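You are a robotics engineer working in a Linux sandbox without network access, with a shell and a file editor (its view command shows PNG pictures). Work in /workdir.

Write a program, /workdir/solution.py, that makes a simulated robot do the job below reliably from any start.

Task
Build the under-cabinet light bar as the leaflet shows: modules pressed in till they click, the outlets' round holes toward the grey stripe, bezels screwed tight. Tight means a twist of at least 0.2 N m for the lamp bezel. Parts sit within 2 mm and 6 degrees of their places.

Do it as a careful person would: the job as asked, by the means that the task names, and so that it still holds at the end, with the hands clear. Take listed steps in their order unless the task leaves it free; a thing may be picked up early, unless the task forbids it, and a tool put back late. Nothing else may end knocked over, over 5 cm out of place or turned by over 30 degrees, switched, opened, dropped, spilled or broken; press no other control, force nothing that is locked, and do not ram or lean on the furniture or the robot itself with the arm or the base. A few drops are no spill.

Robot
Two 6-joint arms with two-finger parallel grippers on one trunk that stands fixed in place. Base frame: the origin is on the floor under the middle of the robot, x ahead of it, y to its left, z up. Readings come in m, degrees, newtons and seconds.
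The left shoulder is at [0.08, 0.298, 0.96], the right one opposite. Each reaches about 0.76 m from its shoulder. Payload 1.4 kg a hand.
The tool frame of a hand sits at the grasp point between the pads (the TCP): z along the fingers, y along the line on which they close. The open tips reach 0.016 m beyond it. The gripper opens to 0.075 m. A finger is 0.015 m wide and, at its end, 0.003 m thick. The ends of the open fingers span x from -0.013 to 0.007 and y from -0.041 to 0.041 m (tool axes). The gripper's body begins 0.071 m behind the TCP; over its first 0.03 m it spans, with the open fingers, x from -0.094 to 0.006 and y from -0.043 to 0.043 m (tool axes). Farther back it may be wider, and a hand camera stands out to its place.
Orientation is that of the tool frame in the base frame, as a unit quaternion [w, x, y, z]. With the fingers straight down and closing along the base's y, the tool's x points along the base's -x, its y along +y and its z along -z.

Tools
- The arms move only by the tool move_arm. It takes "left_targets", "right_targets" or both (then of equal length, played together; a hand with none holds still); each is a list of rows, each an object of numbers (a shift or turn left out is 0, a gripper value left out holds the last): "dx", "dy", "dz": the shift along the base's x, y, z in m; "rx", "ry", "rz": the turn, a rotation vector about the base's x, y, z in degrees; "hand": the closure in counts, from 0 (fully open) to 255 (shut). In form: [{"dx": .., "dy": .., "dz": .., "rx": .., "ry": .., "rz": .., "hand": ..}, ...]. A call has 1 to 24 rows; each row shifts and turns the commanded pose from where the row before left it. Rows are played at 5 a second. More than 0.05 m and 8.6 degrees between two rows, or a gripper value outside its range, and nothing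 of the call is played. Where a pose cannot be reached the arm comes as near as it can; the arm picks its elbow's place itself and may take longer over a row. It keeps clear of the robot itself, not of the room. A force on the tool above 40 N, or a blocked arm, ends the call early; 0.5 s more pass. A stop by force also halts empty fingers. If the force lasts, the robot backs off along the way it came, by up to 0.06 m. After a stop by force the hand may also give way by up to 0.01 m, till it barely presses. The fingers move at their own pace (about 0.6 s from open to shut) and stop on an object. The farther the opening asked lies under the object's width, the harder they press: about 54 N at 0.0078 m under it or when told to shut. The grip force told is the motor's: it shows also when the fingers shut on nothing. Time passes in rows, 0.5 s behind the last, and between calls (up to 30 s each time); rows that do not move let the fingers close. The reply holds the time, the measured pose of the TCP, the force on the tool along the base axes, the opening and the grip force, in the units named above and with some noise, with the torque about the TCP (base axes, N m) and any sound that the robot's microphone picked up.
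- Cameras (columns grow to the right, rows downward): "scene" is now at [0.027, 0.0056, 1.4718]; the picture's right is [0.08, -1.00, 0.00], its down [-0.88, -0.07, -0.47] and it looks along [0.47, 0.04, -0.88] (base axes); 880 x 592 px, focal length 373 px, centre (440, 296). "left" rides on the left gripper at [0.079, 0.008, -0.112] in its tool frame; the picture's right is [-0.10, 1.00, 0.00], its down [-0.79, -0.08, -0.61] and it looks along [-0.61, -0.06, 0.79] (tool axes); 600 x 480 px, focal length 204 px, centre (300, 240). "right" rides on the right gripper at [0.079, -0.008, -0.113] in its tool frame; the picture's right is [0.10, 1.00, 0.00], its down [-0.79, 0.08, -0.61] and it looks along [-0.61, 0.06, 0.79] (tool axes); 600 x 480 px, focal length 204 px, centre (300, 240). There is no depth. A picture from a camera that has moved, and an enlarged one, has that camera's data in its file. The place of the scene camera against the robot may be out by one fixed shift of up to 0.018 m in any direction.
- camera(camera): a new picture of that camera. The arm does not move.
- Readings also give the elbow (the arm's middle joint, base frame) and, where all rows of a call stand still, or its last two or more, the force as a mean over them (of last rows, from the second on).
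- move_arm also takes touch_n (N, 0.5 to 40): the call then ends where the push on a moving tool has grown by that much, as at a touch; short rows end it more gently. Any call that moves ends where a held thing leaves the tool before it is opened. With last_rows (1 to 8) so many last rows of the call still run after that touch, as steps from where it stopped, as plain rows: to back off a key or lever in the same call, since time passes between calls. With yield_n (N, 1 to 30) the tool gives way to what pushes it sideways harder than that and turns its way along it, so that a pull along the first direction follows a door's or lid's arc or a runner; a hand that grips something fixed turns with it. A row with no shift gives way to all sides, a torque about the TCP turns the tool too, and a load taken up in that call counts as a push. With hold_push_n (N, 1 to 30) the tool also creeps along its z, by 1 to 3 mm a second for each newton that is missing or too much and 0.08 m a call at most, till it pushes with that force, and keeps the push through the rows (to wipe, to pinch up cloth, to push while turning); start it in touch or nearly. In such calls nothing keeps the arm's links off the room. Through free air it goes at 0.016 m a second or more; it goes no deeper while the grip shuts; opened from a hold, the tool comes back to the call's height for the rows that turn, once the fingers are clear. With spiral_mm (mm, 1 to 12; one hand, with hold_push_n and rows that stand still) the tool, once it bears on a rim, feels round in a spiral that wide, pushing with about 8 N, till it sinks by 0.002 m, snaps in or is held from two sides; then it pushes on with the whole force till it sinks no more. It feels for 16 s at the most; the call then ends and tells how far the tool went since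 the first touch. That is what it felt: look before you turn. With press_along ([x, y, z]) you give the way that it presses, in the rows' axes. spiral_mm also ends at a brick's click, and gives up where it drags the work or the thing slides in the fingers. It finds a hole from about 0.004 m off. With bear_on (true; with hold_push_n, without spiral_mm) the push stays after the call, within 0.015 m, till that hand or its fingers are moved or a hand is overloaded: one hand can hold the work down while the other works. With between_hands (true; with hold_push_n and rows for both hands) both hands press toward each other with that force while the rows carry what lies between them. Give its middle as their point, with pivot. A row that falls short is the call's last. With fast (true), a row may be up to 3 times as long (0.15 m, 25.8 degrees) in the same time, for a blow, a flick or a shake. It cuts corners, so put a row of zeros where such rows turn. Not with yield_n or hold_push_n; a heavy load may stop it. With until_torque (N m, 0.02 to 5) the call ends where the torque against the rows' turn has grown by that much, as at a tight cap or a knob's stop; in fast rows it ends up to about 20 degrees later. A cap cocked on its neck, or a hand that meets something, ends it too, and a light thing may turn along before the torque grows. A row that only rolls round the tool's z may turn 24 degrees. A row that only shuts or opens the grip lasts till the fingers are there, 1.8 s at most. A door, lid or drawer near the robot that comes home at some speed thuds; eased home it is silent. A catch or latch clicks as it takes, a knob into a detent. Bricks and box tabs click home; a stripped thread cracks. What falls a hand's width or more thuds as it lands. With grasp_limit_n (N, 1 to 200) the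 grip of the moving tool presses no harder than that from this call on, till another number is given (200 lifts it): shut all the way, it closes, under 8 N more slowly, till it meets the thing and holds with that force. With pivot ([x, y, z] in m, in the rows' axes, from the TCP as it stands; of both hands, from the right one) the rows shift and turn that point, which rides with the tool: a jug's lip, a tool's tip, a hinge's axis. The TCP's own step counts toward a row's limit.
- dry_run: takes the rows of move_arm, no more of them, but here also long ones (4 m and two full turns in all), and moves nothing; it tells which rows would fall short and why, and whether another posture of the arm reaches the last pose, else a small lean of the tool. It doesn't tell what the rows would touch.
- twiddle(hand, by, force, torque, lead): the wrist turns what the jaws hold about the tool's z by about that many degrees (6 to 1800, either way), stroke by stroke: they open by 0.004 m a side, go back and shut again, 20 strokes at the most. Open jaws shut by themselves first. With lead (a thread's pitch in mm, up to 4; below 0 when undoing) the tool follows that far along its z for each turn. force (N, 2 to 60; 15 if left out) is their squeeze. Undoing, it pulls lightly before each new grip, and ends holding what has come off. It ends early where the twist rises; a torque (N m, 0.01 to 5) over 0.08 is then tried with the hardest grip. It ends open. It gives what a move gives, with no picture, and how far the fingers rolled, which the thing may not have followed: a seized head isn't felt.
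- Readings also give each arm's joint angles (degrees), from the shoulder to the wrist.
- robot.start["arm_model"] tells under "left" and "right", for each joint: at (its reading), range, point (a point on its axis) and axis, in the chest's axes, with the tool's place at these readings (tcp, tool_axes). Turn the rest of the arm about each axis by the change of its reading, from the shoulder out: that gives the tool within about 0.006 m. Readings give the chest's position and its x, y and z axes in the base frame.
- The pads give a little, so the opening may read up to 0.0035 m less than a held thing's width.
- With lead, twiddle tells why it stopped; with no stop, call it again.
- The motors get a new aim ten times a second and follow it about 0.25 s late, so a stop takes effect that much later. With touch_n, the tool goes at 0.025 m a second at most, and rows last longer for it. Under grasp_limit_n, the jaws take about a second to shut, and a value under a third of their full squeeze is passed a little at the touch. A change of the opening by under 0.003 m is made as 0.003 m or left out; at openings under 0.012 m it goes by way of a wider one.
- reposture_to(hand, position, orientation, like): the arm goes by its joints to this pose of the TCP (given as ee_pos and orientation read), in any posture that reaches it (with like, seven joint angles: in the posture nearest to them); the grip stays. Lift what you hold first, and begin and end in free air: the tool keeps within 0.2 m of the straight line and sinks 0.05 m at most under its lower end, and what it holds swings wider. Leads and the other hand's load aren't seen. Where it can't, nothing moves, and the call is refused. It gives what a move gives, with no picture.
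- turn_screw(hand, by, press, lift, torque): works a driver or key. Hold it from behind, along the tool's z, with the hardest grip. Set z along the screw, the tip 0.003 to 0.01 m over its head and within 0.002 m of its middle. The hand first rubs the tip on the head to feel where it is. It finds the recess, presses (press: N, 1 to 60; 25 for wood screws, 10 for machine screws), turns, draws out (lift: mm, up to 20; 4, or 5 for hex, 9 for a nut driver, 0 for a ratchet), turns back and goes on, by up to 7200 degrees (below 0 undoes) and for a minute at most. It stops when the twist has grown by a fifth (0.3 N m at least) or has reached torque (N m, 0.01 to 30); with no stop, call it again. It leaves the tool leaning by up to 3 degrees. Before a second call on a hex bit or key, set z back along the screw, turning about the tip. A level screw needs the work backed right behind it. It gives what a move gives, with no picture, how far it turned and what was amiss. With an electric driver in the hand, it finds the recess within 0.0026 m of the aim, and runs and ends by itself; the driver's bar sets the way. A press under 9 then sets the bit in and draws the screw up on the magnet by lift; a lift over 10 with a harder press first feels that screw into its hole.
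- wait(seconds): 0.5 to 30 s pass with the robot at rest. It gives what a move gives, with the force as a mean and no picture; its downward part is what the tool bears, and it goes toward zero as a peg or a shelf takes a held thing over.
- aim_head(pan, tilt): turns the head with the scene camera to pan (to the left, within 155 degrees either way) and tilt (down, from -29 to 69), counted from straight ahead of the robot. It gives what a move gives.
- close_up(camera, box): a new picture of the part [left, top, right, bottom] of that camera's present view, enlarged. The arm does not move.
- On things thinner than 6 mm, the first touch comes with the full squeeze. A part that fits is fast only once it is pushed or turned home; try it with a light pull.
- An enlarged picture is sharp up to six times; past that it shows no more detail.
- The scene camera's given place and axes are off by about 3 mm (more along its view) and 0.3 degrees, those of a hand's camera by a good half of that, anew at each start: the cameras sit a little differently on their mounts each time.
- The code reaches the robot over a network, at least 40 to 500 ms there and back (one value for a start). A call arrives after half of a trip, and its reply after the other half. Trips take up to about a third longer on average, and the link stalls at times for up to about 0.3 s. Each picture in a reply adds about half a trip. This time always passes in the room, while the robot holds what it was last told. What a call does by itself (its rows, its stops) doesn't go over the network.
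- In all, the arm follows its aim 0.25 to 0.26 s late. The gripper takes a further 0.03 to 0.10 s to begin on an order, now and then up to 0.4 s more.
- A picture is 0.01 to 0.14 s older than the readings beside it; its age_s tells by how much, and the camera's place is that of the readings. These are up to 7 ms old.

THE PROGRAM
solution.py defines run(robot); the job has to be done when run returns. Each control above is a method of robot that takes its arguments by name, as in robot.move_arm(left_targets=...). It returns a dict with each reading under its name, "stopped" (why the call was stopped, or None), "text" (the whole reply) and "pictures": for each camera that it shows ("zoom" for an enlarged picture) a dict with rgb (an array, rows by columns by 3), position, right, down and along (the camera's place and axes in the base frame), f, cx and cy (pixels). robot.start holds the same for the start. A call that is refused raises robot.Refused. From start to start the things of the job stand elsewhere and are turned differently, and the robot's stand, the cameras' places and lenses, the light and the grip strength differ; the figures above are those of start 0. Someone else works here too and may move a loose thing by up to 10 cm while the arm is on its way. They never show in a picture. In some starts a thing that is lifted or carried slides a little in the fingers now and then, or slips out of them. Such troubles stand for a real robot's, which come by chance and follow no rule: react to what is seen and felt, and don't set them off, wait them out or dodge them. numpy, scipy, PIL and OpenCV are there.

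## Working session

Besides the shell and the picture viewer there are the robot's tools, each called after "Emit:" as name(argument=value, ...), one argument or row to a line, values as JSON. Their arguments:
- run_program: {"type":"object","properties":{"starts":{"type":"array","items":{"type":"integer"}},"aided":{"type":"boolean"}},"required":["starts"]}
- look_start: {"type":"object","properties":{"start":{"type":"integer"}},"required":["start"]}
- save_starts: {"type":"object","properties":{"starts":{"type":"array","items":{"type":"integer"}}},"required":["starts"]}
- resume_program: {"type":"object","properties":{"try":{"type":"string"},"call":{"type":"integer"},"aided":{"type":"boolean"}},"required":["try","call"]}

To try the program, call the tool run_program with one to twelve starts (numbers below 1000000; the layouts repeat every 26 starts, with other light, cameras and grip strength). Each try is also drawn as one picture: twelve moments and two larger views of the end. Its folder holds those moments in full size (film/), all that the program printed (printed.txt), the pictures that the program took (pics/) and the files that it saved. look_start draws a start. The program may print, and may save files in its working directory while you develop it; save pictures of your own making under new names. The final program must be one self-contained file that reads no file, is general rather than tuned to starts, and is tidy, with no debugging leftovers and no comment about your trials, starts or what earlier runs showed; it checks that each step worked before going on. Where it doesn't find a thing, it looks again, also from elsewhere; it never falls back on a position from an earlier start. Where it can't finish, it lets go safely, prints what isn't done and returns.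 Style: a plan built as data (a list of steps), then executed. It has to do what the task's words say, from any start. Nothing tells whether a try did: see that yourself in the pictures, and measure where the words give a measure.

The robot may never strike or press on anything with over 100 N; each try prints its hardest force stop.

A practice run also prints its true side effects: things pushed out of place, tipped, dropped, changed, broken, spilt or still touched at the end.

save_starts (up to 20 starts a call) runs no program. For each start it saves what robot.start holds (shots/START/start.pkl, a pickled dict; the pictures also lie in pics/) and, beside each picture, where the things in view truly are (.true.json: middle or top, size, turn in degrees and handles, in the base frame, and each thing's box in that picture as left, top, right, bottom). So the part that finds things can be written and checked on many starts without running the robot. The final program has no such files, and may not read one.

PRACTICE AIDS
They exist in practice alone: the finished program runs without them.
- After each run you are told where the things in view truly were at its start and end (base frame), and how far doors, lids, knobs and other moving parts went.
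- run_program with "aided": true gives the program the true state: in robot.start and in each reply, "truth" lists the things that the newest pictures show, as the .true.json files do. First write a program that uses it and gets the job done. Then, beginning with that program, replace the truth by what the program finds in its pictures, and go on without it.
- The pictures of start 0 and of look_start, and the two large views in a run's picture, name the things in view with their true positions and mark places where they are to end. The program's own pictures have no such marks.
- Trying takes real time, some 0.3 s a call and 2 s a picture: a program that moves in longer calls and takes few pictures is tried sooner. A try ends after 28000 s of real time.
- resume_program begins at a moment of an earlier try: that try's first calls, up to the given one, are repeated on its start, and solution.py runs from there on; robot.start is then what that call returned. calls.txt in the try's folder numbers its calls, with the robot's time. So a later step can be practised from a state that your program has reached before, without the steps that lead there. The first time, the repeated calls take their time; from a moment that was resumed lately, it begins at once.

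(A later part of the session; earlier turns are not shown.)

View /workdir/runs/045_start21/film.png

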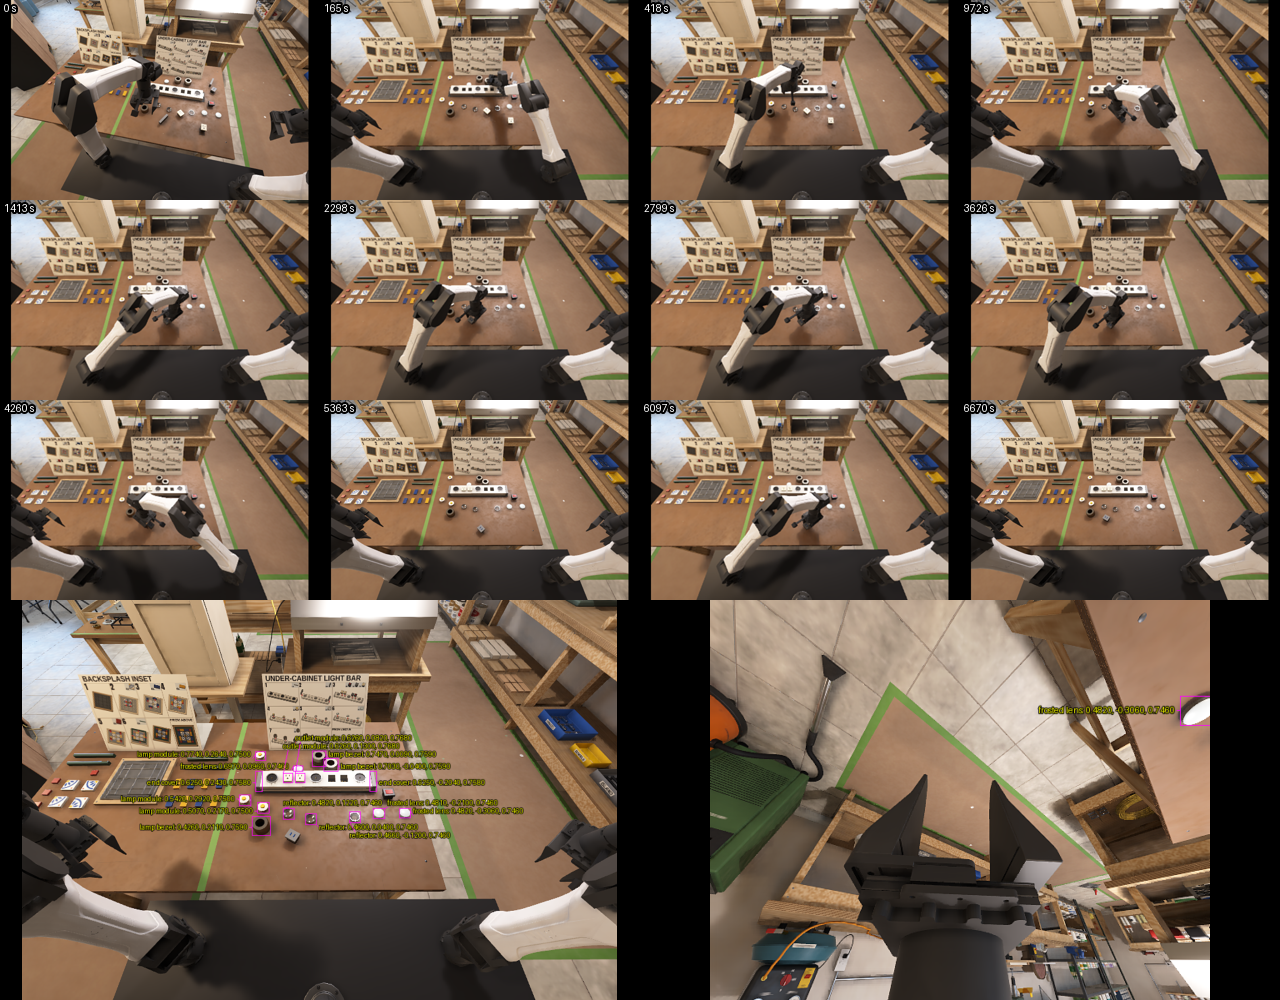

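```bash
cd /workdir && cat src/i_handler.py
```

```text
# ---------------------------------------------------------------- taking up and setting down

GRIP = {"cover": 40, "reflector": 25, "lens": 25, "bezel": 25}
FULL_GRIP = 200


def squeezed(form, held):
    """Where a part ends up in the tool frame once the pads have squared and centred it."""
    closing = held[1, :3] * (1, 1, 0)
    if form not in ROUND:
        closing[0 if form in ONE_WAY else abs(closing[:2]).argmin()] = 0
    swing = np.cross(held[:3, :3] @ unit(closing), (0, 1, 0))
    rotation = rot(unit(swing) * math.asin(min(1.0, norm(swing)))) @ held[:3, :3]
    pinch = np.array([0, 0, PINCH_HEIGHT[form] + 4]) * MM
    return frame(apply(held, pinch) * (1, 0, 1) - rotation @ pinch, rotation)


def likeliest_form(tracker, picture, part):
    """The form and pose that account for the most edges; what was thought so far counts a little more."""
    view, options = overhead([picture], tracker.camera(picture)), []
    blockers = [(tracker.built, inverse(view.read) @ tracker.bar(), 1 * MM)]
    for _, guess in [(0, part), *match_forms(view, part.kind, *part.middle[:2], 24, blockers)]:
        probe = tracker.twin()
        probe.follow(WHOLE.get(guess.form, SHAPES[guess.form]), guess.pose, (3, 3, 0.3, 1, 1, 4))
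        share = probe.fit([picture], "part", 6, least=0.3)
        merit = (share - 1 / 3) * probe.edges(picture, "part")[:, 7].sum()
        log("  examine", guess.form, rel(guess.pose)[[0, 1, 5]], "%.2f %.2f %.1f" % (_, share, merit))  #D
        merit = merit * (1.1 if guess.form == part.form else 1) + 5 * (guess is part)
        options.append((merit, guess.form, probe.part()))
    return max(options, key=lambda option: option[0])[1:]


class Handler(Bench):
    """Takes parts up and sets them down."""

    def __init__(self, robot, plan):
        super().__init__(robot)
        self.plan, self.step = plan, plan[0]
        self.held, self.held_gap, self.sweeps_left = None, 0.0, 6

    def sight(self, arm, part):
        """Finds a loose part exactly. Tells whether it lies as was thought."""
        rolls = (0,) if part.form in ROUND else (-6, -3, 0, 3, 6)
        picture, share, _ = self.look(arm, 14, wide=True, rolls=rolls)
        if share < FOUND:
            self.missed.append(part)
            if part.standing:
                part.checked = False
            else:
                self.parts.remove(part)
            raise Trouble(f"the {part.kind} isn't where it was")
        pose = self.tracker.part()
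        sense = facing(part.form, picture, self.tracker.seen(picture, "part"))
        log("  sighted", part.form, rel(inverse(part.pose) @ pose), "facing %.2f" % sense)  #D
        moved, part.pose = norm(pose[:3, 3] - part.pose[:3, 3]), pose
        return part.weigh(sense) and part.sure and moved < 10 * MM

    def watch(self, part):
        unrest = (0.1, 0, 0) if part.standing else (1, 1.5, 1.5) if part.form in FALLS else (3, 4, 4)
        self.tracker.follow(SHAPES[part.form], part.pose, (6, 6, *unrest, 0 if part.form in ROUND else 5))

    def examine(self, arm, part):
        """Tries all the ways in which a part can lie. It is checked once that bears out what was thought."""
        tracker = self.tracker
        tracker.forget()
        tracker.fit([arm.picture()], "bar", 8, least=0.7)
        picture = arm.picture(apply(inverse(tracker.camera(arm.view())), part.middle), 0.07)
        stash(self, part, picture)  #D
        form, pose = likeliest_form(tracker, picture, part)
        part.checked, part.belief = form == part.form, 0.0
        part.form, part.pose = form, upright(*pose[:2, 3], TABLE_Z, yaw_of(pose))

    def inspect(self, part):
        """Looks at a part from close by till it is clear how it lies and which way it faces.

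        If that stays in doubt, the likeliest way is taken; taking it up and fitting it then put that to the test.
        """
        axis = part.pose[:3, 1] if part.form == "cover" else None
        for side, pose in itertools.islice(self.viewpoints(part.pose, axis), 5):
            arm = self.call_up(side)
            arm.spread(OPEN)
            self.travel(arm, pose)
            if not part.checked:
                self.examine(arm, part)
            self.watch(part)
            self.sight(arm, part)
            if part.sure:
                return
        log("  GUESSED", part.form)  #D
        part.checked, part.belief = True, 0.6

    def take(self, part, grasp):
        """Takes up a part. Returns the arm, or nothing if the part turned out to lie otherwise."""
        arm, tracker, form = self.call_up(grasp.side), self.tracker, part.form
        hold = grasp_pose(form, grasp.heading, grasp.tilt, grasp.bank, grasp.short)
        away = turn(2, grasp.heading) @ turn(0, grasp.bank)[:, 2]
        top = height_of(form) - PINCH_HEIGHT[form] * MM
        square = is_square(form, grasp)

        def tool(up):
            return tracker.part() @ shifted(hold, up * away)

        self.watch(part)
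        arm.spread(grasp.opening)
        self.travel(arm, tool(top + 22 * MM))
        if not self.sight(arm, part):
            return None
        self.settle(arm, tool(top + 6 * MM), (4, 2.5, 5))
        arm.go(tool(0), 5 * MM)
        self.look(arm, 3)
        self.settle(arm, tool(0), (1.8 if grasp.tilt > 44 else 3, 3.5, 3.5 if form in FALLS else 1.7))
        if not square:
            arm.shut(6)
        arm.shut(GRIP.get(part.kind, FULL_GRIP))
        log("  shut", "%.1f" % (arm.gap * 1000))  #D
        if not -4.5 * MM < arm.gap - width_of(form, grasp.heading) < 2 * MM:
            part.checked = False
            raise Trouble(f"the fingers didn't get hold of the {part.kind}")
        spread = (1.5, 1.5, 1.5, 1.5, 1.5, 1.5) if square else (6, 4, 4, 4, 8, 4)
        tracker.follow(SHAPES[form], squeezed(form, inverse(arm.pose()) @ tracker.part()), spread, arm.side)
        self.parts.remove(part)
        self.held, self.held_gap = part, arm.gap
        arm.rise(25 * MM)
        self.check_hold(arm, 4 if square else 12)
        return arm

    def settle(self, arm, pose, within):
        """Comes down on a pose till the tool is so near (mm): along the heading, the closing line and upward."""
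        axes = np.array([np.cross(pose[:3, 1], (0, 0, 1)), pose[:3, 1], (0, 0, 1)])
        for tries in range(7):
            miss = axes @ (arm.pose() - pose)[:3, 3] / MM
            log("  settle", miss)  #D
            if (abs(miss) < np.array(within) * (1 + 0.2 * max(0, tries - 1))).all():
                return
            if miss[2] < -0.7 * within[2]:
                arm.go(raised(pose, 8 * MM), 6 * MM, rest=1)
            arm.go(pose, 6 * MM)
        raise Trouble(f"the {arm.side} hand doesn't come to rest where it should")

    def find_held(self, arm, span=4):
        """Finds how the part lies in the fingers now, and tells whether that worked."""
        if self.look(arm, span)[1] >= 0.55:
            return True
        self.tracker.loosen(PART_STATE, (5, 5, 5, 6, 6, 6))
        return self.look(arm, 14, rolls=(-10, 0, 10))[1] >= FOUND

    def check_hold(self, arm, span=4):
        if arm.gap < self.held_gap - 5 * MM or not self.find_held(arm, span):
            raise Trouble(f"the {self.held.kind} isn't in the fingers as it should be")

    def tool_for(self, pose):
        """The tool's pose that gives the held part this one."""
        return pose @ inverse(self.tracker.part())

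    def probe(self, arm, built):
        """A twin of the tracker, to look past the held part at another one."""
        tracker, probe = self.tracker, self.tracker.twin()
        probe.built = built.joined(tracker.shape, inverse(tracker.bar()) @ arm.pose() @ tracker.part())
        return probe

    def release(self, arm, by=9 * MM):
        """Lets go; the tracker goes on following the part."""
        tracker = self.tracker
        arm.relax()
        pose = arm.pose() @ tracker.part()
        arm.spread(min(OPEN, arm.gap + by))
        tracker.follow(tracker.shape, pose, (1.5, 1.5, 1.5, 2, 2, 2))
        self.held = None

    def set_down(self, arm, place):
        part, tracker = self.held, self.tracker
        self.travel(arm, self.tool_for(raised(place, 16 * MM)))
        tracker.loosen(PART_STATE, np.ones(6))
        self.find_held(arm)
        arm.go(self.tool_for(raised(place, 3 * MM)), 4 * MM, rest=1)
        arm.bear([(self.tool_for(place), force * DOWN) for force in (1, 2, 3)], tracker.part()[:3, 3], rest=2)
        self.release(arm, OPENING[part.form] * MM - arm.gap)
        pose = tracker.part()
        log("  set down", rel(inverse(place) @ pose))  #D
        part.checked &= lean_of(place) < 5
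        if lean_of(place) > 45 and part.form in FALLS:
            then = FALLS[part.form].then
            part.form, pose = then, pose @ SHAPES[part.form].rest @ inverse(SHAPES[then].rest)
        part.pose = upright(*pose[:2, 3], TABLE_Z, yaw_of(pose))
        self.parts.append(part)
        arm.rise(TABLE_Z + height_of(part.form) + 31 * MM - arm.pose()[2, 3])

    def put_by(self, arm, step=None):
        """Sets the held part down where it can be taken up well; a fallen one turned, if this hold allows it."""
        step = step or next(other for other in [self.step, *reversed(self.plan)] if other.kind == self.held.kind)
        room, bar, form, held = self.room(), self.tracker.bar(), self.held.form, self.tracker.part()
        if form in FALLS:
            costs, places = turn_costs(room, arm.side, form, bar, inverse(held)[None])
            log("  turn cost %.1f" % costs.min(initial=NOWHERE))  #D
            if costs.min(initial=NOWHERE) < NOWHERE:
                return self.set_down(arm, places[costs.argmin()])
        onward = onward_costs(room, step, form, bar)
        for lean in (0, 6, 12, 20):
            cost, place = choose_spot(room, bar, arm.side, form, held, onward, lean)
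            if lean: log("  LEAN", lean, cost)  #D
            if cost < NOWHERE:
                return self.set_down(arm, place)
        log("  ANY SPOT")  #D
        return self.set_down(arm, any_spot(room, bar, arm.side, form, held))

    def choose(self, step):
        """The part that suits a step best, and the grasp for it."""
        bar, options = self.tracker.bar(), []
        for part in self.parts:
            if part.kind == step.kind:
                room = self.room(part)
                grasp = choose_grasp(room, part.form, part.pose, onward_costs(room, step, part.form, bar))
                options.append((grasp.cost - 6 * part.pose[1, 3], part, grasp))
        if not options:
            raise Trouble(f"no {step.kind} was found")
        _, part, grasp = min(options, key=lambda option: option[0])
        log("choose", part.form, rel(part.pose)[[0, 1, 5]], grasp.side, np.array([grasp.cost, grasp.opening * 1000, *grasp[3:]]))  #D
        return part, grasp

    def any_grasp(self, part, *without, built=None):
        return choose_grasp(self.room(part, *without, built=built), part.form, part.pose, dict.fromkeys(SIDES, 0))

    def make_way(self, part):
        """Moves a neighbour away that keeps the hands from a part."""
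        near = [other for other in self.parts if other is not part and other.near(part, 0.12)]
        for others in itertools.chain(*(itertools.combinations(near, count) for count in (1, 2, 3))):
            if self.any_grasp(part, *others).cost < NOWHERE:
                other = min(others, key=self.any_grasp)
                grasp = self.any_grasp(other)
                log("make way", other.form, rel(other.pose)[[0, 1, 5]], grasp)  #D
                if grasp.cost < NOWHERE:
                    return self.bring_near(other, grasp)
        raise Trouble(f"the {part.kind} is out of reach")

    def go_for(self, part, grasp):
        """Does what comes next to get a part into a hand. Returns the arm once it holds the part."""
        if not part.sure:
            return self.inspect(part)
        if grasp.cost >= NOWHERE:
            return self.make_way(part)
        return self.take(part, grasp)

    def bring_near(self, part, grasp):
        """Does what comes next to move a part before the housing."""
        if arm := self.go_for(part, grasp):
            self.put_by(arm)

    def hemmed_in(self):
        """The parts that could later be reached only close over loosely stacked ones, with grasps for now."""
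        for part in self.parts:
            if part.pose[0, 3] > self.tracker.bar()[0, 3] and part.form in (*LOOSE, "bezel"):
                now, later = self.any_grasp(part), self.any_grasp(part, built=STACKS)
                if now.cost >= NOWHERE or later.cost > now.cost + 2.5:
                    log("gather", part.kind, rel(part.pose)[:2], now.cost, later.cost)  #D
                    yield part, now

    def gather(self):
        """Brings the hemmed-in parts before the housing."""
        for _ in range(12):
            part, grasp = next(self.hemmed_in(), (None, None))
            if part is None:
                return
            self.bring_near(part, grasp)

    def fetch(self, step):
        """Gets a part into a hand as a step or errand needs it. Returns the arm and the part's best like turn."""
        for _ in range(16):
            part, grasp = self.choose(step)
            arm = self.go_for(part, grasp)
            if arm is None:
                continue
            if part.form in FALLS:
                self.put_by(arm, step)
                continue
            room, bar, folds = self.room(), self.tracker.bar(), SYMMETRY[step.kind]
            turns = np.array([upright(0, 0, 0, 360 * k / folds) for k in range(folds)])
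            costs = step.costs(room, arm.side, bar, turns @ inverse(self.tracker.part()))
            allowed = detour_cost(step.kind, onward_costs(room, step, step.kind, bar))
            allowed += (grasp.tilt / 30) ** 2 + 1 + 3 * part.set_downs
            log("  mount cost %.1f of %.1f" % (costs.min(), allowed), "held", rel(inverse(grasp_pose(step.kind, grasp.heading - skew_of(step.kind, grasp.heading), grasp.tilt)) @ inverse(self.tracker.part())))  #D
            deep = apply(inverse(self.tracker.part()), TIP)[2] < LOWEST_PINCH.get(step.kind, 0) * MM
            if costs.min() < allowed and is_square(step.kind, grasp) and not deep:
                return arm, turns[costs.argmin()]
            self.put_by(arm, step)
            part.set_downs += 1
        raise Trouble(f"no good hold on the {step.kind} was found")

    def sweeps(self, built):
        """Errands for the round parts that will hardly be within reach once the housing has this shape."""
        bar = self.tracker.bar()
        for part in self.parts:
            if part.pose[0, 3] > bar[0, 3] and part.form in ROUND:
                hardship = functools.partial(hardship_of, self.room(part, built=built), part.form)
                if hardship(part.pose) > 10:
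                    sweep = Sweep(self.room(part), bar, part, hardship)
                    log("far", part.kind, rel(part.pose)[:2], hardship(part.pose), [len(w) for w in sweep.ways.values()])  #D
                    if min(map(np.min, onward_costs(sweep.room, sweep, sweep.kind, bar).values())) < 25:
                        yield sweep

    def sweep(self, arm, sweep):
        """Lowers the held cover behind a far part, and draws that nearer."""
        tracker, part = self.tracker, sweep.part
        _, start, shift = sweep.ways[arm.side][sweep.way_costs(arm.side, inverse(tracker.part())[None]).argmin()]
        log("  sweep", rel(start), shift * 1000)  #D
        self.travel(arm, self.tool_for(raised(start, 25 * MM)))
        tracker.loosen(PART_STATE, np.ones(6))
        self.check_hold(arm)
        probe = self.probe(arm, tracker.built)
        probe.follow(SHAPES[part.form], part.pose, (6, 6, 0.1, 0, 0, 0))
        picture = arm.picture(apply(probe.seen(arm.view(), "part"), (0, 0, 0)), 0.05)
        share = probe.fit([picture], "part", 14, least=FOUND)
        shown(probe, [picture], share, 0, False)  #D
        if share < FOUND:
            raise Trouble(f"the far {part.kind} isn't where it was")
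        start = shifted(start, (probe.part() - part.pose)[:3, 3] * (1, 1, 0))
        log("  swept from", (probe.part() - part.pose)[:3, 3] * 1000)  #D
        arm.go(self.tool_for(start), 5 * MM)
        self.settle(arm, self.tool_for(start), (3, 3, 2))
        for _ in range(2):
            arm.go(self.tool_for(shifted(start, shift)), 3 * MM)
        log("  swept to", rel(inverse(shifted(start, shift)) @ arm.pose() @ tracker.part()), arm.reply[arm.side + "_ft_force"])  #D
        part.pose = shifted(part.pose, shift - SWEEP_GAP * unit(shift))
        arm.rise(30 * MM)
        self.check_hold(arm, 12)

    def draw_in(self):
        """Uses a cover, before it is fitted, to draw in the parts that lie too far out."""
        built = assembled([step for step in self.plan if step.kind not in ROUND])
        while self.sweeps_left and (sweep := next(self.sweeps(built), None)):
            self.sweeps_left -= 1
            arm, _ = self.fetch(sweep)
            self.sweep(arm, sweep)
            self.put_by(arm)
            self.survey()
```

```bash
cd /workdir && cat src/g_planner.py
```

```text
# ---------------------------------------------------------------- choosing grasps

GRID = 2 * MM
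GRID_CORNER, GRID_SIZE = np.array([-0.1, -0.8]), (520, 800)
PLATFORM_X, PLATFORM_Z, TABLE_SIDE = 0.17, 0.905, 0.33
TIP, PAD = np.array([7, 0, 15.5]) * MM, np.array([0.5, 0, 9]) * MM
PINCH_HEIGHT = {"lamp": 9, "reflector": 3.5, "lens": 4.5, "bezel": 22, "outlet": 24, "usb": 24, "switch": 24,
                "cover": 20, **{form: SHAPES[form].pinch / MM - 9 for form in FALLS}}
LOWEST_PINCH = {"lamp": 6, **dict.fromkeys(MODULES, 20.5)}
SHORTEST = {"cover": 27, **dict.fromkeys(MODULES, 11)}
OPENING = {"lamp": 54, "reflector": 54, "lens": 54, "bezel": 72, "outlet": 56, "usb": 56, "switch": 56, "cover": 36,
           **{form: min(72, np.ptp(SHAPES[form].corners[:, 1]) / MM + 20) for form in FALLS}}
ONE_WAY = ("cover", *FALLS)
SYMMETRY = {"lamp": 36, "reflector": 36, "lens": 36, "bezel": 36, "outlet": 1, "usb": 2, "switch": 2, "cover": 1}
TILTS = np.arange(-12, 61, 3.0)
LEAN, SWEEP_GAP, REACH_RESERVE = 7.0, 5 * MM, 5 * MM
NOWHERE, DETOUR = 1000.0, 7.0

# In mm over its seat, a part enters at height, comes to rest at floor and counts as in from inside on,
# if it seems to be no farther aside than this. It is tipped about an edge at reach from its middle,
# and dipped in so far back.
Entry = collections.namedtuple("Entry", "height floor inside aside reach back")
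ENTRIES = {"cover": Entry(24, 12, 17, 4, -20, 10), "lamp": Entry(5.8, 0, 5, 2.5, 19, 3.5),
           "reflector": Entry(4.1, 0, 2.4, 2.5, -9, 2.5), "lens": Entry(5, 0, 5.5, 3.5, 0, 0),
           "bezel": Entry(36, 6, 8.5, 2.5, 0, 0), **dict.fromkeys(MODULES, Entry(21.2, 0, 4.5, 6, 22, 5))}
Grasp = collections.namedtuple("Grasp", "cost side opening heading tilt bank short", defaults=[0, 0])


def finger_points(gap):
    half = gap / MM / 2
    outline = [(7.2, 15.5, 2.8), (1, 15.5, 2.8), (-6, 15.5, 2.8), (7.4, 8, 4.3), (-11, 8, 4.3), (7.5, -2, 6),
               (-19, -2, 6), (7.6, -12, 8), (-26, -12, 8), (8, -26, 14), (-36, -26, 14), (8, -42, 21), (-48, -42, 21),
               (8.5, -60, 29), (-60, -60, 29)]
    return np.array([(x, side * (half + y), z) for side in (-1, 1) for x, z, thick in outline
                     for y in (0, thick)]) * MM


def body_points(side):
    """The gripper's body, the camera and its boom in the tool frame."""
    view, up = np.array([-0.61, 0, 0.79]), np.array([0.79, 0, 0.61])
    camera = np.array([79, 8 if side == "left" else -8, -112]) - 12 * view
    cube = [camera + a * view + b * up + (0, c, 0) for a, b, c in itertools.product((-13, 0, 13), repeat=3)]
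    boom = np.linspace(camera + 6 * up, (0, 0, -150), 6)
    body = list(itertools.product((-94, -45, 9), (-48, -24, 0, 24, 48), (-71, -101)))
    return np.vstack([cube, boom, body]) * MM


class Room:
    """The height of everything on the table, to keep the hands off it."""

    def __init__(self, clutter, things, shunned, shifts):
        x, y = GRID_CORNER[:, None, None] + GRID * np.indices(GRID_SIZE)
        pixels = np.dstack([AREA_Y[1] - y, AREA_X[1] - x]).astype(np.float32) * MAP_SCALE
        self.top = cv2.remap(clutter, pixels, None, cv2.INTER_NEAREST, borderMode=cv2.BORDER_REPLICATE)
        self.top += np.float32(TABLE_Z)
        self.top[x < PLATFORM_X] = PLATFORM_Z
        hulls = [apply(pose, hull) for shape, pose in things for hull in shape.hulls]
        for hull in sorted(hulls, key=lambda corners: corners[:, 2].max()):
            outline = cv2.convexHull(np.rint(16 * (hull[:, 1::-1] - GRID_CORNER[::-1]) / GRID).astype(np.int32))
            cv2.fillConvexPoly(self.top, outline, float(hull[:, 2].max()), shift=4)
        self.shunned, self.shifts, self._widened = shunned, shifts, {}

    def height(self, points, margin):
        """The greatest height within the margin (mm) round each point."""
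        if margin not in self._widened:
            disc = cv2.getStructuringElement(cv2.MORPH_ELLIPSE, (2 * round(margin * MM / GRID) + 1,) * 2)
            self._widened[margin] = cv2.dilate(self.top, disc)
        cells = np.clip(np.rint((points[..., :2] - GRID_CORNER) / GRID).astype(int), 0, np.array(GRID_SIZE) - 1)
        return self._widened[margin][cells[..., 0], cells[..., 1]]

    def headroom(self, poses, points, margin):
        """For each tool pose, how far the lowest of its points stays above things."""
        world = points @ poses[:, :3, :3].transpose(0, 2, 1) + poses[:, None, :3, 3]
        return (world[..., 2] - self.height(world, margin)).min(1)

    def reach(self, side, poses):
        """Joint angles, and the spare reach in mm that the arm's errors leave."""
        q, spare = solve(side, poses[:, :3, :3], poses[:, :3, 3] - self.shifts[side])
        gain = stretch(q) @ self.shifts[side] / MM
        return q, spare / MM - np.max([-0.33 * gain, 0.5 * gain, gain - 3], 0)

    def reach_cost(self, side, poses):
        q, spare = self.reach(side, poses)
        slack = np.minimum(q - JOINT_LOW, JOINT_HIGH - q)[:, [0, 1, 3, 4, 5]].min(1)
        return (NOWHERE * ((spare < 4.5) | (slack < 7)) + np.interp(spare, (4, 7, 10, 16, 26), (13, 6, 2.5, 0.8, 0))
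                + np.clip(1 - slack / 25, 0, 1) * 2 + (q[:, 5] / 100) ** 2)

    def cost(self, side, poses, gap):
        """How awkward tool poses are: by reach, joint limits, nearness to things, and earlier trouble there."""
        cost = self.reach_cost(side, poses)
        within = cost < NOWHERE
        poses, fingers, body = poses[within], finger_points(gap), body_points(side)
        tight = self.headroom(poses, body, 6) / MM
        near = NOWHERE * ((tight < 2) | (self.headroom(poses, fingers, 0) < 1 * MM))
        near += np.clip(1 - tight / 15, 0, 1) * 4 + np.clip(1 - self.headroom(poses, body, 20) / 0.02, 0, 1) * 1.5
        for margin, price in ((2, 3), (4, 1), (8, 0.5)):
            near += price * (self.headroom(poses, fingers, margin) < 0)
        for pose in self.shunned:
            alike = np.einsum("nij,ij->n", poses[:, :3, :3], pose[:3, :3]) > 1 + 2 * math.cos(15 * DEG)
            near += 2 * (alike & (abs(poses[:, :3, 3] - pose[:3, 3]) < (0.03, 0.03, 0.08)).all(1))
        cost[within] += near
        return cost

    def open_spots(self, bar, count):
        """Places before the housing with the most bare table round them."""
        room = ndimage.distance_transform_edt(self.top < TABLE_Z + 1 * MM) * GRID
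        x, y = GRID_CORNER[:, None, None] + GRID * np.indices(GRID_SIZE)
        worth = np.minimum(room, 0.075) - 0.08 * np.hypot(x - 0.39, y)
        worth[(x < 0.29) | (x > bar[0, 3]) | (abs(y - bar[1, 3]) > 0.26) | (room < 0.036)] = -1
        spots = []
        while len(spots) < count and worth.max() > -1:
            best = np.unravel_index(worth.argmax(), worth.shape)
            spots.append((x[best], y[best], room[best]))
            worth[np.hypot(x - x[best], y - y[best]) < 0.035] = -1
        return spots


def tipped(pivot, toward, angle):
    """The motion that tips things about a point so that their side in that direction goes down."""
    rotation = rot(np.cross((0, 0, 1), toward) * angle * DEG)
    return frame(pivot - rotation @ pivot, rotation)


def hardship_of(room, form, pose):
    """The cost of a part's easiest square grasp, if the arms should reach a little less far than they seem to."""
    room, grasps = copy.copy(room), pose @ square_grasps(form)[1]
    room.shifts = {side: shift - (REACH_RESERVE, 0, 0) for side, shift in room.shifts.items()}
    return min(room.cost(side, grasps, (OPENING[form] - 4) * MM).min() for side in SIDES)


def width_of(form, heading):
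    """A part's width between fingers whose heading is given in the part's axes."""
    across = int(abs(wrap(heading, 180)) < 45 or form in ONE_WAY)
    return np.ptp(SHAPES[form].corners[:, across]) - 1.4 * MM * ("bezel" in form)


def skew_of(form, heading):
    """By how much the fingers are turned against a part's faces."""
    return 0 * heading if form in ROUND else wrap(heading, 180 if form in ONE_WAY else 90)


def is_square(form, grasp):
    return not (grasp.bank or grasp.short or skew_of(form, grasp.heading))


def grasp_pose(form, heading, tilt, bank=0.0, short=0.0):
    """The tool's pose in a part's axes; short is how many mm nearer than usual the fingers pinch."""
    rotation, back = attitude(heading, tilt, bank), turn(2, heading)[:, 0] * -MM
    if form in FALLS:
        return frame((0, 0, SHAPES[form].pinch) + short * back - rotation @ PAD, rotation)
    height = PINCH_HEIGHT[form]
    if form == "bezel":
        height = min(height + 0.35 * max(0, tilt - 35), 33.5 - abs(bank) / 2)
    if form == "lens":
        height = np.interp(tilt, (42, 48), (height, 3.5))
    short += np.interp(tilt, (0, 45), (7, 0))
    return frame((0, 0, height * MM) + short * back - rotation @ TIP, rotation)


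@functools.lru_cache(None)
def square_grasps(form):
    """Headings, tilts and tool poses of the grasps that leave a part as it stands."""
    step = 10 if form in ROUND else 180 if form in ONE_WAY else 90
    tilts = np.arange(-48, 61, 2.0) if form in FALLS else TILTS
    angles = np.array(list(itertools.product(np.arange(0.0, 360, step), tilts)))
    return angles, np.array([grasp_pose(form, *pair) for pair in angles])


@functools.lru_cache(None)
def skewed_grasps(form):
    """Grasps that reach farther but twist or tilt the part, with what that costs."""
    steepest = {"cover": 35, "reflector": 10, "lens": 10}.get(form, 15)
    shorts = np.unique(np.linspace(0, SHORTEST.get(form, 0), 4))
    reaches = [*itertools.product(np.arange(18, 43, 3), [0]), *itertools.product(np.arange(45, 67, 1.5), shorts)]
    angles = np.array([(heading, tilt, bank, short) for heading in np.arange(0, 360, 7.5) for tilt, short in reaches
                       for bank in np.linspace(-steepest, steepest, 7) if abs(skew_of(form, heading)) < 55])
    poses = np.array([grasp_pose(form, *four) for four in angles])
    fingers = finger_points(OPENING[form] * MM if form in ROUND else OPEN)
    fingers = np.vstack([fingers, (fingers[:-2] + fingers[2:])[fingers[:-2, 1] * fingers[2:, 1] > 0] / 2])
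    up = np.array([turn(2, heading) @ turn(0, bank)[:, 2] for heading, _, bank, _ in angles])
    points = fingers @ poses[:, :3, :3].transpose(0, 2, 1) + poses[:, None, :3, 3]
    depth = np.max([SHAPES[form].depth(points + back * MM * up[:, None]).max(1) for back in (0, 8, 16, 24)], 0)
    twist, tilt = (35, 14) if form == "cover" else (22, 7)
    price = 1 + (skew_of(form, angles[:, 0]) / twist) ** 2 + (angles[:, 2] / tilt) ** 2
    price += 6 * (angles[:, 3] / SHORTEST.get(form, 1)) ** 2
    free = depth < -3 * MM
    return angles[free], poses[free], (price + np.clip(depth / MM + 6, 0, None))[free]


class Step(collections.namedtuple("Step", "name kind seat place secure base", defaults=[None])):
    """A part's kind and seat, the ways to place and to secure it, and the step whose loose part it covers."""

    def costs(self, room, side, bar, poses):
        """How awkward it is to fit the part with the tool at these poses in the part's axes."""
        seat = raised(bar @ self.seat, 14.5 * MM if self.kind == "cover" else 0)
        gap = 42 * MM if self.kind in MODULES else width_of(self.kind, 0) + 6 * MM
        entry = ENTRIES[self.kind]
        rim, hover = (raised(bar @ self.seat, (entry.height + up) * MM) for up in (0, 10))
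        hover = tipped(hover[:3, 3], outward(side, seat), LEAN * np.sign(entry.reach)) @ hover
        ways = rim @ poses, hover @ poses
        cost = np.max([room.cost(side, seat @ poses, gap), *(room.reach_cost(side, way) for way in ways)], 0)
        spare = np.min([room.reach(side, way)[1] for way in ways], 0)
        cost += np.interp(spare, (12, 20, 32, 45), (3, 1.5, 0.5, 0))
        tilt = np.arccos(-poses[:, 2, 2].clip(-1, 1)) / DEG
        return cost + ((tilt - 12) / 18) ** 2 + NOWHERE * (tilt > 46)


class Sweep:
    """The errand of drawing a far round part nearer with the overhanging face of an end cover."""
    kind = "cover"

    def __init__(self, room, bar, part, hardship):
        self.room, self.part, self.aside, self.hardship = room, part, (part.pose - bar)[1, 3], hardship
        self.ways = {side: list(self.free_ways(side)) for side in SIDES}

    def free_ways(self, side):
        """Prices, the cover's first poses and its shifts, for the ways that lessen the hardship of taking the part."""
        part, corners, now = self.part, SHAPES[self.part.form].corners, self.hardship(self.part.pose)
        behind = (corners[:, 0] + corners[:, 2]).max() + SWEEP_GAP
        level = max(4 * MM, height_of(part.form) - 12 * MM)
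        for sign, angle in itertools.product((-1, 1), range(20, 76, 5)):
            axes = turn(2, heading_of(outward(side, part.pose)) + sign * angle)
            push, rotation = sign * axes[:, 1], axes @ turn(0, -sign * 45)
            edge = part.pose[:3, 3] - (behind - level) * push + (0, 0, level)
            start = frame(edge - rotation @ (29, sign * 7.75, 0) * MM, rotation)
            for length in np.arange(0, 61, 10) * MM:
                shift, gain = length * push, (length - SWEEP_GAP) * math.sin(angle * DEG) / MM
                room = min(self.room.headroom(shifted(pose, shift)[None], points, 5)[0]
                           for pose, points in ((part.pose, corners), (start, SHAPES[self.kind].samples[:, :3])))
                if room < -1 * MM or abs(self.aside + shift[1]) > max(TABLE_SIDE, abs(self.aside)):
                    break
                then = min(20, self.hardship(shifted(part.pose, shift - SWEEP_GAP * push))) if gain > 8 else now
                if then < now - 3:
                    yield from ((then / 2 + abs(gain - 30) / 6, pose, shift) for pose in (start, start @ HALF_TURN))

    def way_costs(self, side, poses):
        """For each way, how awkward it is with the tool at these poses in the cover's axes."""
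        costs = [price + np.max([self.room.cost(side, shifted(start, share * shift) @ poses, width_of(self.kind, 0))
                                 for share in (0, 0.5, 1)], 0) for price, start, shift in self.ways[side]]
        return np.reshape(costs, (-1, len(poses)))

    def costs(self, room, side, bar, poses):
        return self.way_costs(side, poses).min(0, initial=NOWHERE)


def turn_costs(room, side, form, bar, poses):
    """Places to set a fallen part down turned, with their costs for each tool pose in the part's axes."""
    shape, tipping = SHAPES[form], frame(rotation=turn(1, -FALLS[form].angle))
    corners = apply(tipping, shape.corners)
    landing = shifted(tipping, -np.r_[apply(tipping, shape.middle)[:2], corners[:, 2].min()])
    places = np.array([upright(x, y, TABLE_Z, yaw) @ landing
                       for x, y, _ in room.open_spots(bar, 8) for yaw in range(0, 360, 15)]).reshape(-1, 4, 4)
    costs = np.full((len(places), len(poses)), NOWHERE)
    for k in np.flatnonzero((landing @ poses)[:, 2, 2] < -0.4):
        costs[:, k] = room.cost(side, places @ poses[k], OPENING[form] * MM)
    for margin, price in ((6, NOWHERE), (20, 2)):
        costs += price * (room.headroom(places, shape.corners, margin) < -1 * MM)[:, None]
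    return costs, places


def onward_costs(room, step, form, bar):
    """For each arm and square grasp, the cost of turning a fallen part, or of fitting an upright one."""
    _, poses = square_grasps(form)
    if form in FALLS:
        return {side: turn_costs(room, side, form, bar, poses)[0].min(0, initial=NOWHERE) for side in SIDES}
    folds = SYMMETRY[form]
    return {side: np.tile(step.costs(room, side, bar, poses).reshape(folds, -1).min(0), folds) for side in SIDES}


def detour_cost(form, onward):
    """From what cost on it is better to set a part down and take it anew than to go on with it."""
    return 3 * DETOUR if form in FALLS else np.clip(min(map(np.min, onward.values())) + 4, DETOUR, 3 * DETOUR)


def choose_grasp(room, form, pose, onward):
    """The best grasp of a part; onward gives what would follow each square grasp, if not a detour."""
    angles, poses = square_grasps(form)
    openings = [(OPENING[form] * MM, 0), ((OPENING[form] - 7) * MM, 2.5)]
    found, easiest, detour = [], NOWHERE, detour_cost(form, onward)
    for side, (opening, narrow) in itertools.product(SIDES, openings):
        cost = room.cost(side, pose @ poses, opening) + narrow
        easiest = min(easiest, cost.min())
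        cost += np.minimum(onward[side], detour + (angles[:, 1] / 30) ** 2)
        found.append(Grasp(cost.min(), side, opening, *angles[cost.argmin()]))
    if easiest > 4:
        angles, poses, price = skewed_grasps(form)
        for side, (opening, narrow) in itertools.product(SIDES, openings if form in ROUND else [(OPEN, 0)]):
            cost = room.cost(side, pose @ poses, opening) + narrow + price + detour + (angles[:, 1] / 30) ** 2
            found.append(Grasp(cost.min(), side, opening, *angles[cost.argmin()]))
    return min(found)


def choose_spot(room, bar, side, form, held, onward, lean):
    """Where and how turned to set a held part down, so that it can be taken up and fitted.

    The part may lean by so many degrees, to let the fingers point down more steeply.
    """
    _, poses = square_grasps(form)
    usable = {arm: onward[arm] < NOWHERE for arm in SIDES}
    corners, tipping = SHAPES[form].corners, tipped(np.zeros(3), unit(held[2, :3] * (1, 1, 0) + 1e-9), lean)
    landing = raised(tipping, max(0, -apply(tipping, corners)[:, 2].min()))
    tool = landing @ inverse(held)
    tool = raised(tool, max(0, 1.5 * MM - apply(tool, finger_points(OPENING[form] * MM))[:, 2].min()))
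    best = (3 * NOWHERE, None)
    for x, y, free in room.open_spots(bar, 14):
        places = np.array([upright(x, y, TABLE_Z, yaw) for yaw in range(0, 360, 10)])
        cost = room.cost(side, places @ tool, OPENING[form] * MM)
        cost += np.clip((0.065 if form == "cover" else 0.05) - free, 0, 1) * 150
        cost += 2 * NOWHERE * (room.headroom(places, corners, 6) < -1 * MM)
        again = None
        for k in np.argsort(cost):
            if cost[k] >= best[0]:
                break
            if again is None or form not in ROUND:
                again = min((room.cost(arm, places[k] @ poses[usable[arm]], OPENING[form] * MM)
                             + onward[arm][usable[arm]]).min(initial=40) for arm in SIDES)
            if cost[k] + again < best[0]:
                best = (cost[k] + again, places[k] @ landing)
    return best


def any_spot(room, bar, side, form, held):
    """A pose in which the held part or the fingers touch the table, however the part may then lie."""
    x, y, _ = (room.open_spots(bar, 1) or [(0.35, bar[1, 3], 0)])[0]
    tool = frame(rotation=attitude(heading_of(outward(side, upright(x, y, 0))), 15))
    lowest = apply(tool, np.vstack([apply(held, SHAPES[form].corners), TIP]))[:, 2].min()
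    return shifted(tool @ held, (x, y, TABLE_Z - lowest))


def choose_stroke(room, side, kind, place, opening):
    """Headings, clockwise, and the tilt for the longest easy stroke round a part."""
    headings = heading_of(outward(side, place)) - yaw_of(place) + np.arange(90, -91, -6)
    options = []
    for tilt in np.arange(0, 43, 3):
        poses = np.array([place @ grasp_pose(kind, heading, tilt) for heading in headings])
        costs = room.cost(side, poses, opening)
        for count in range(5, 19):
            worst = np.lib.stride_tricks.sliding_window_view(costs, count).max(1)
            first = worst.argmin()
            options.append((worst[first] + 70 / count + (tilt / 25) ** 2, tilt, first, count))
    _, tilt, first, count = min(options)
    return headings[first:first + count], tilt
```

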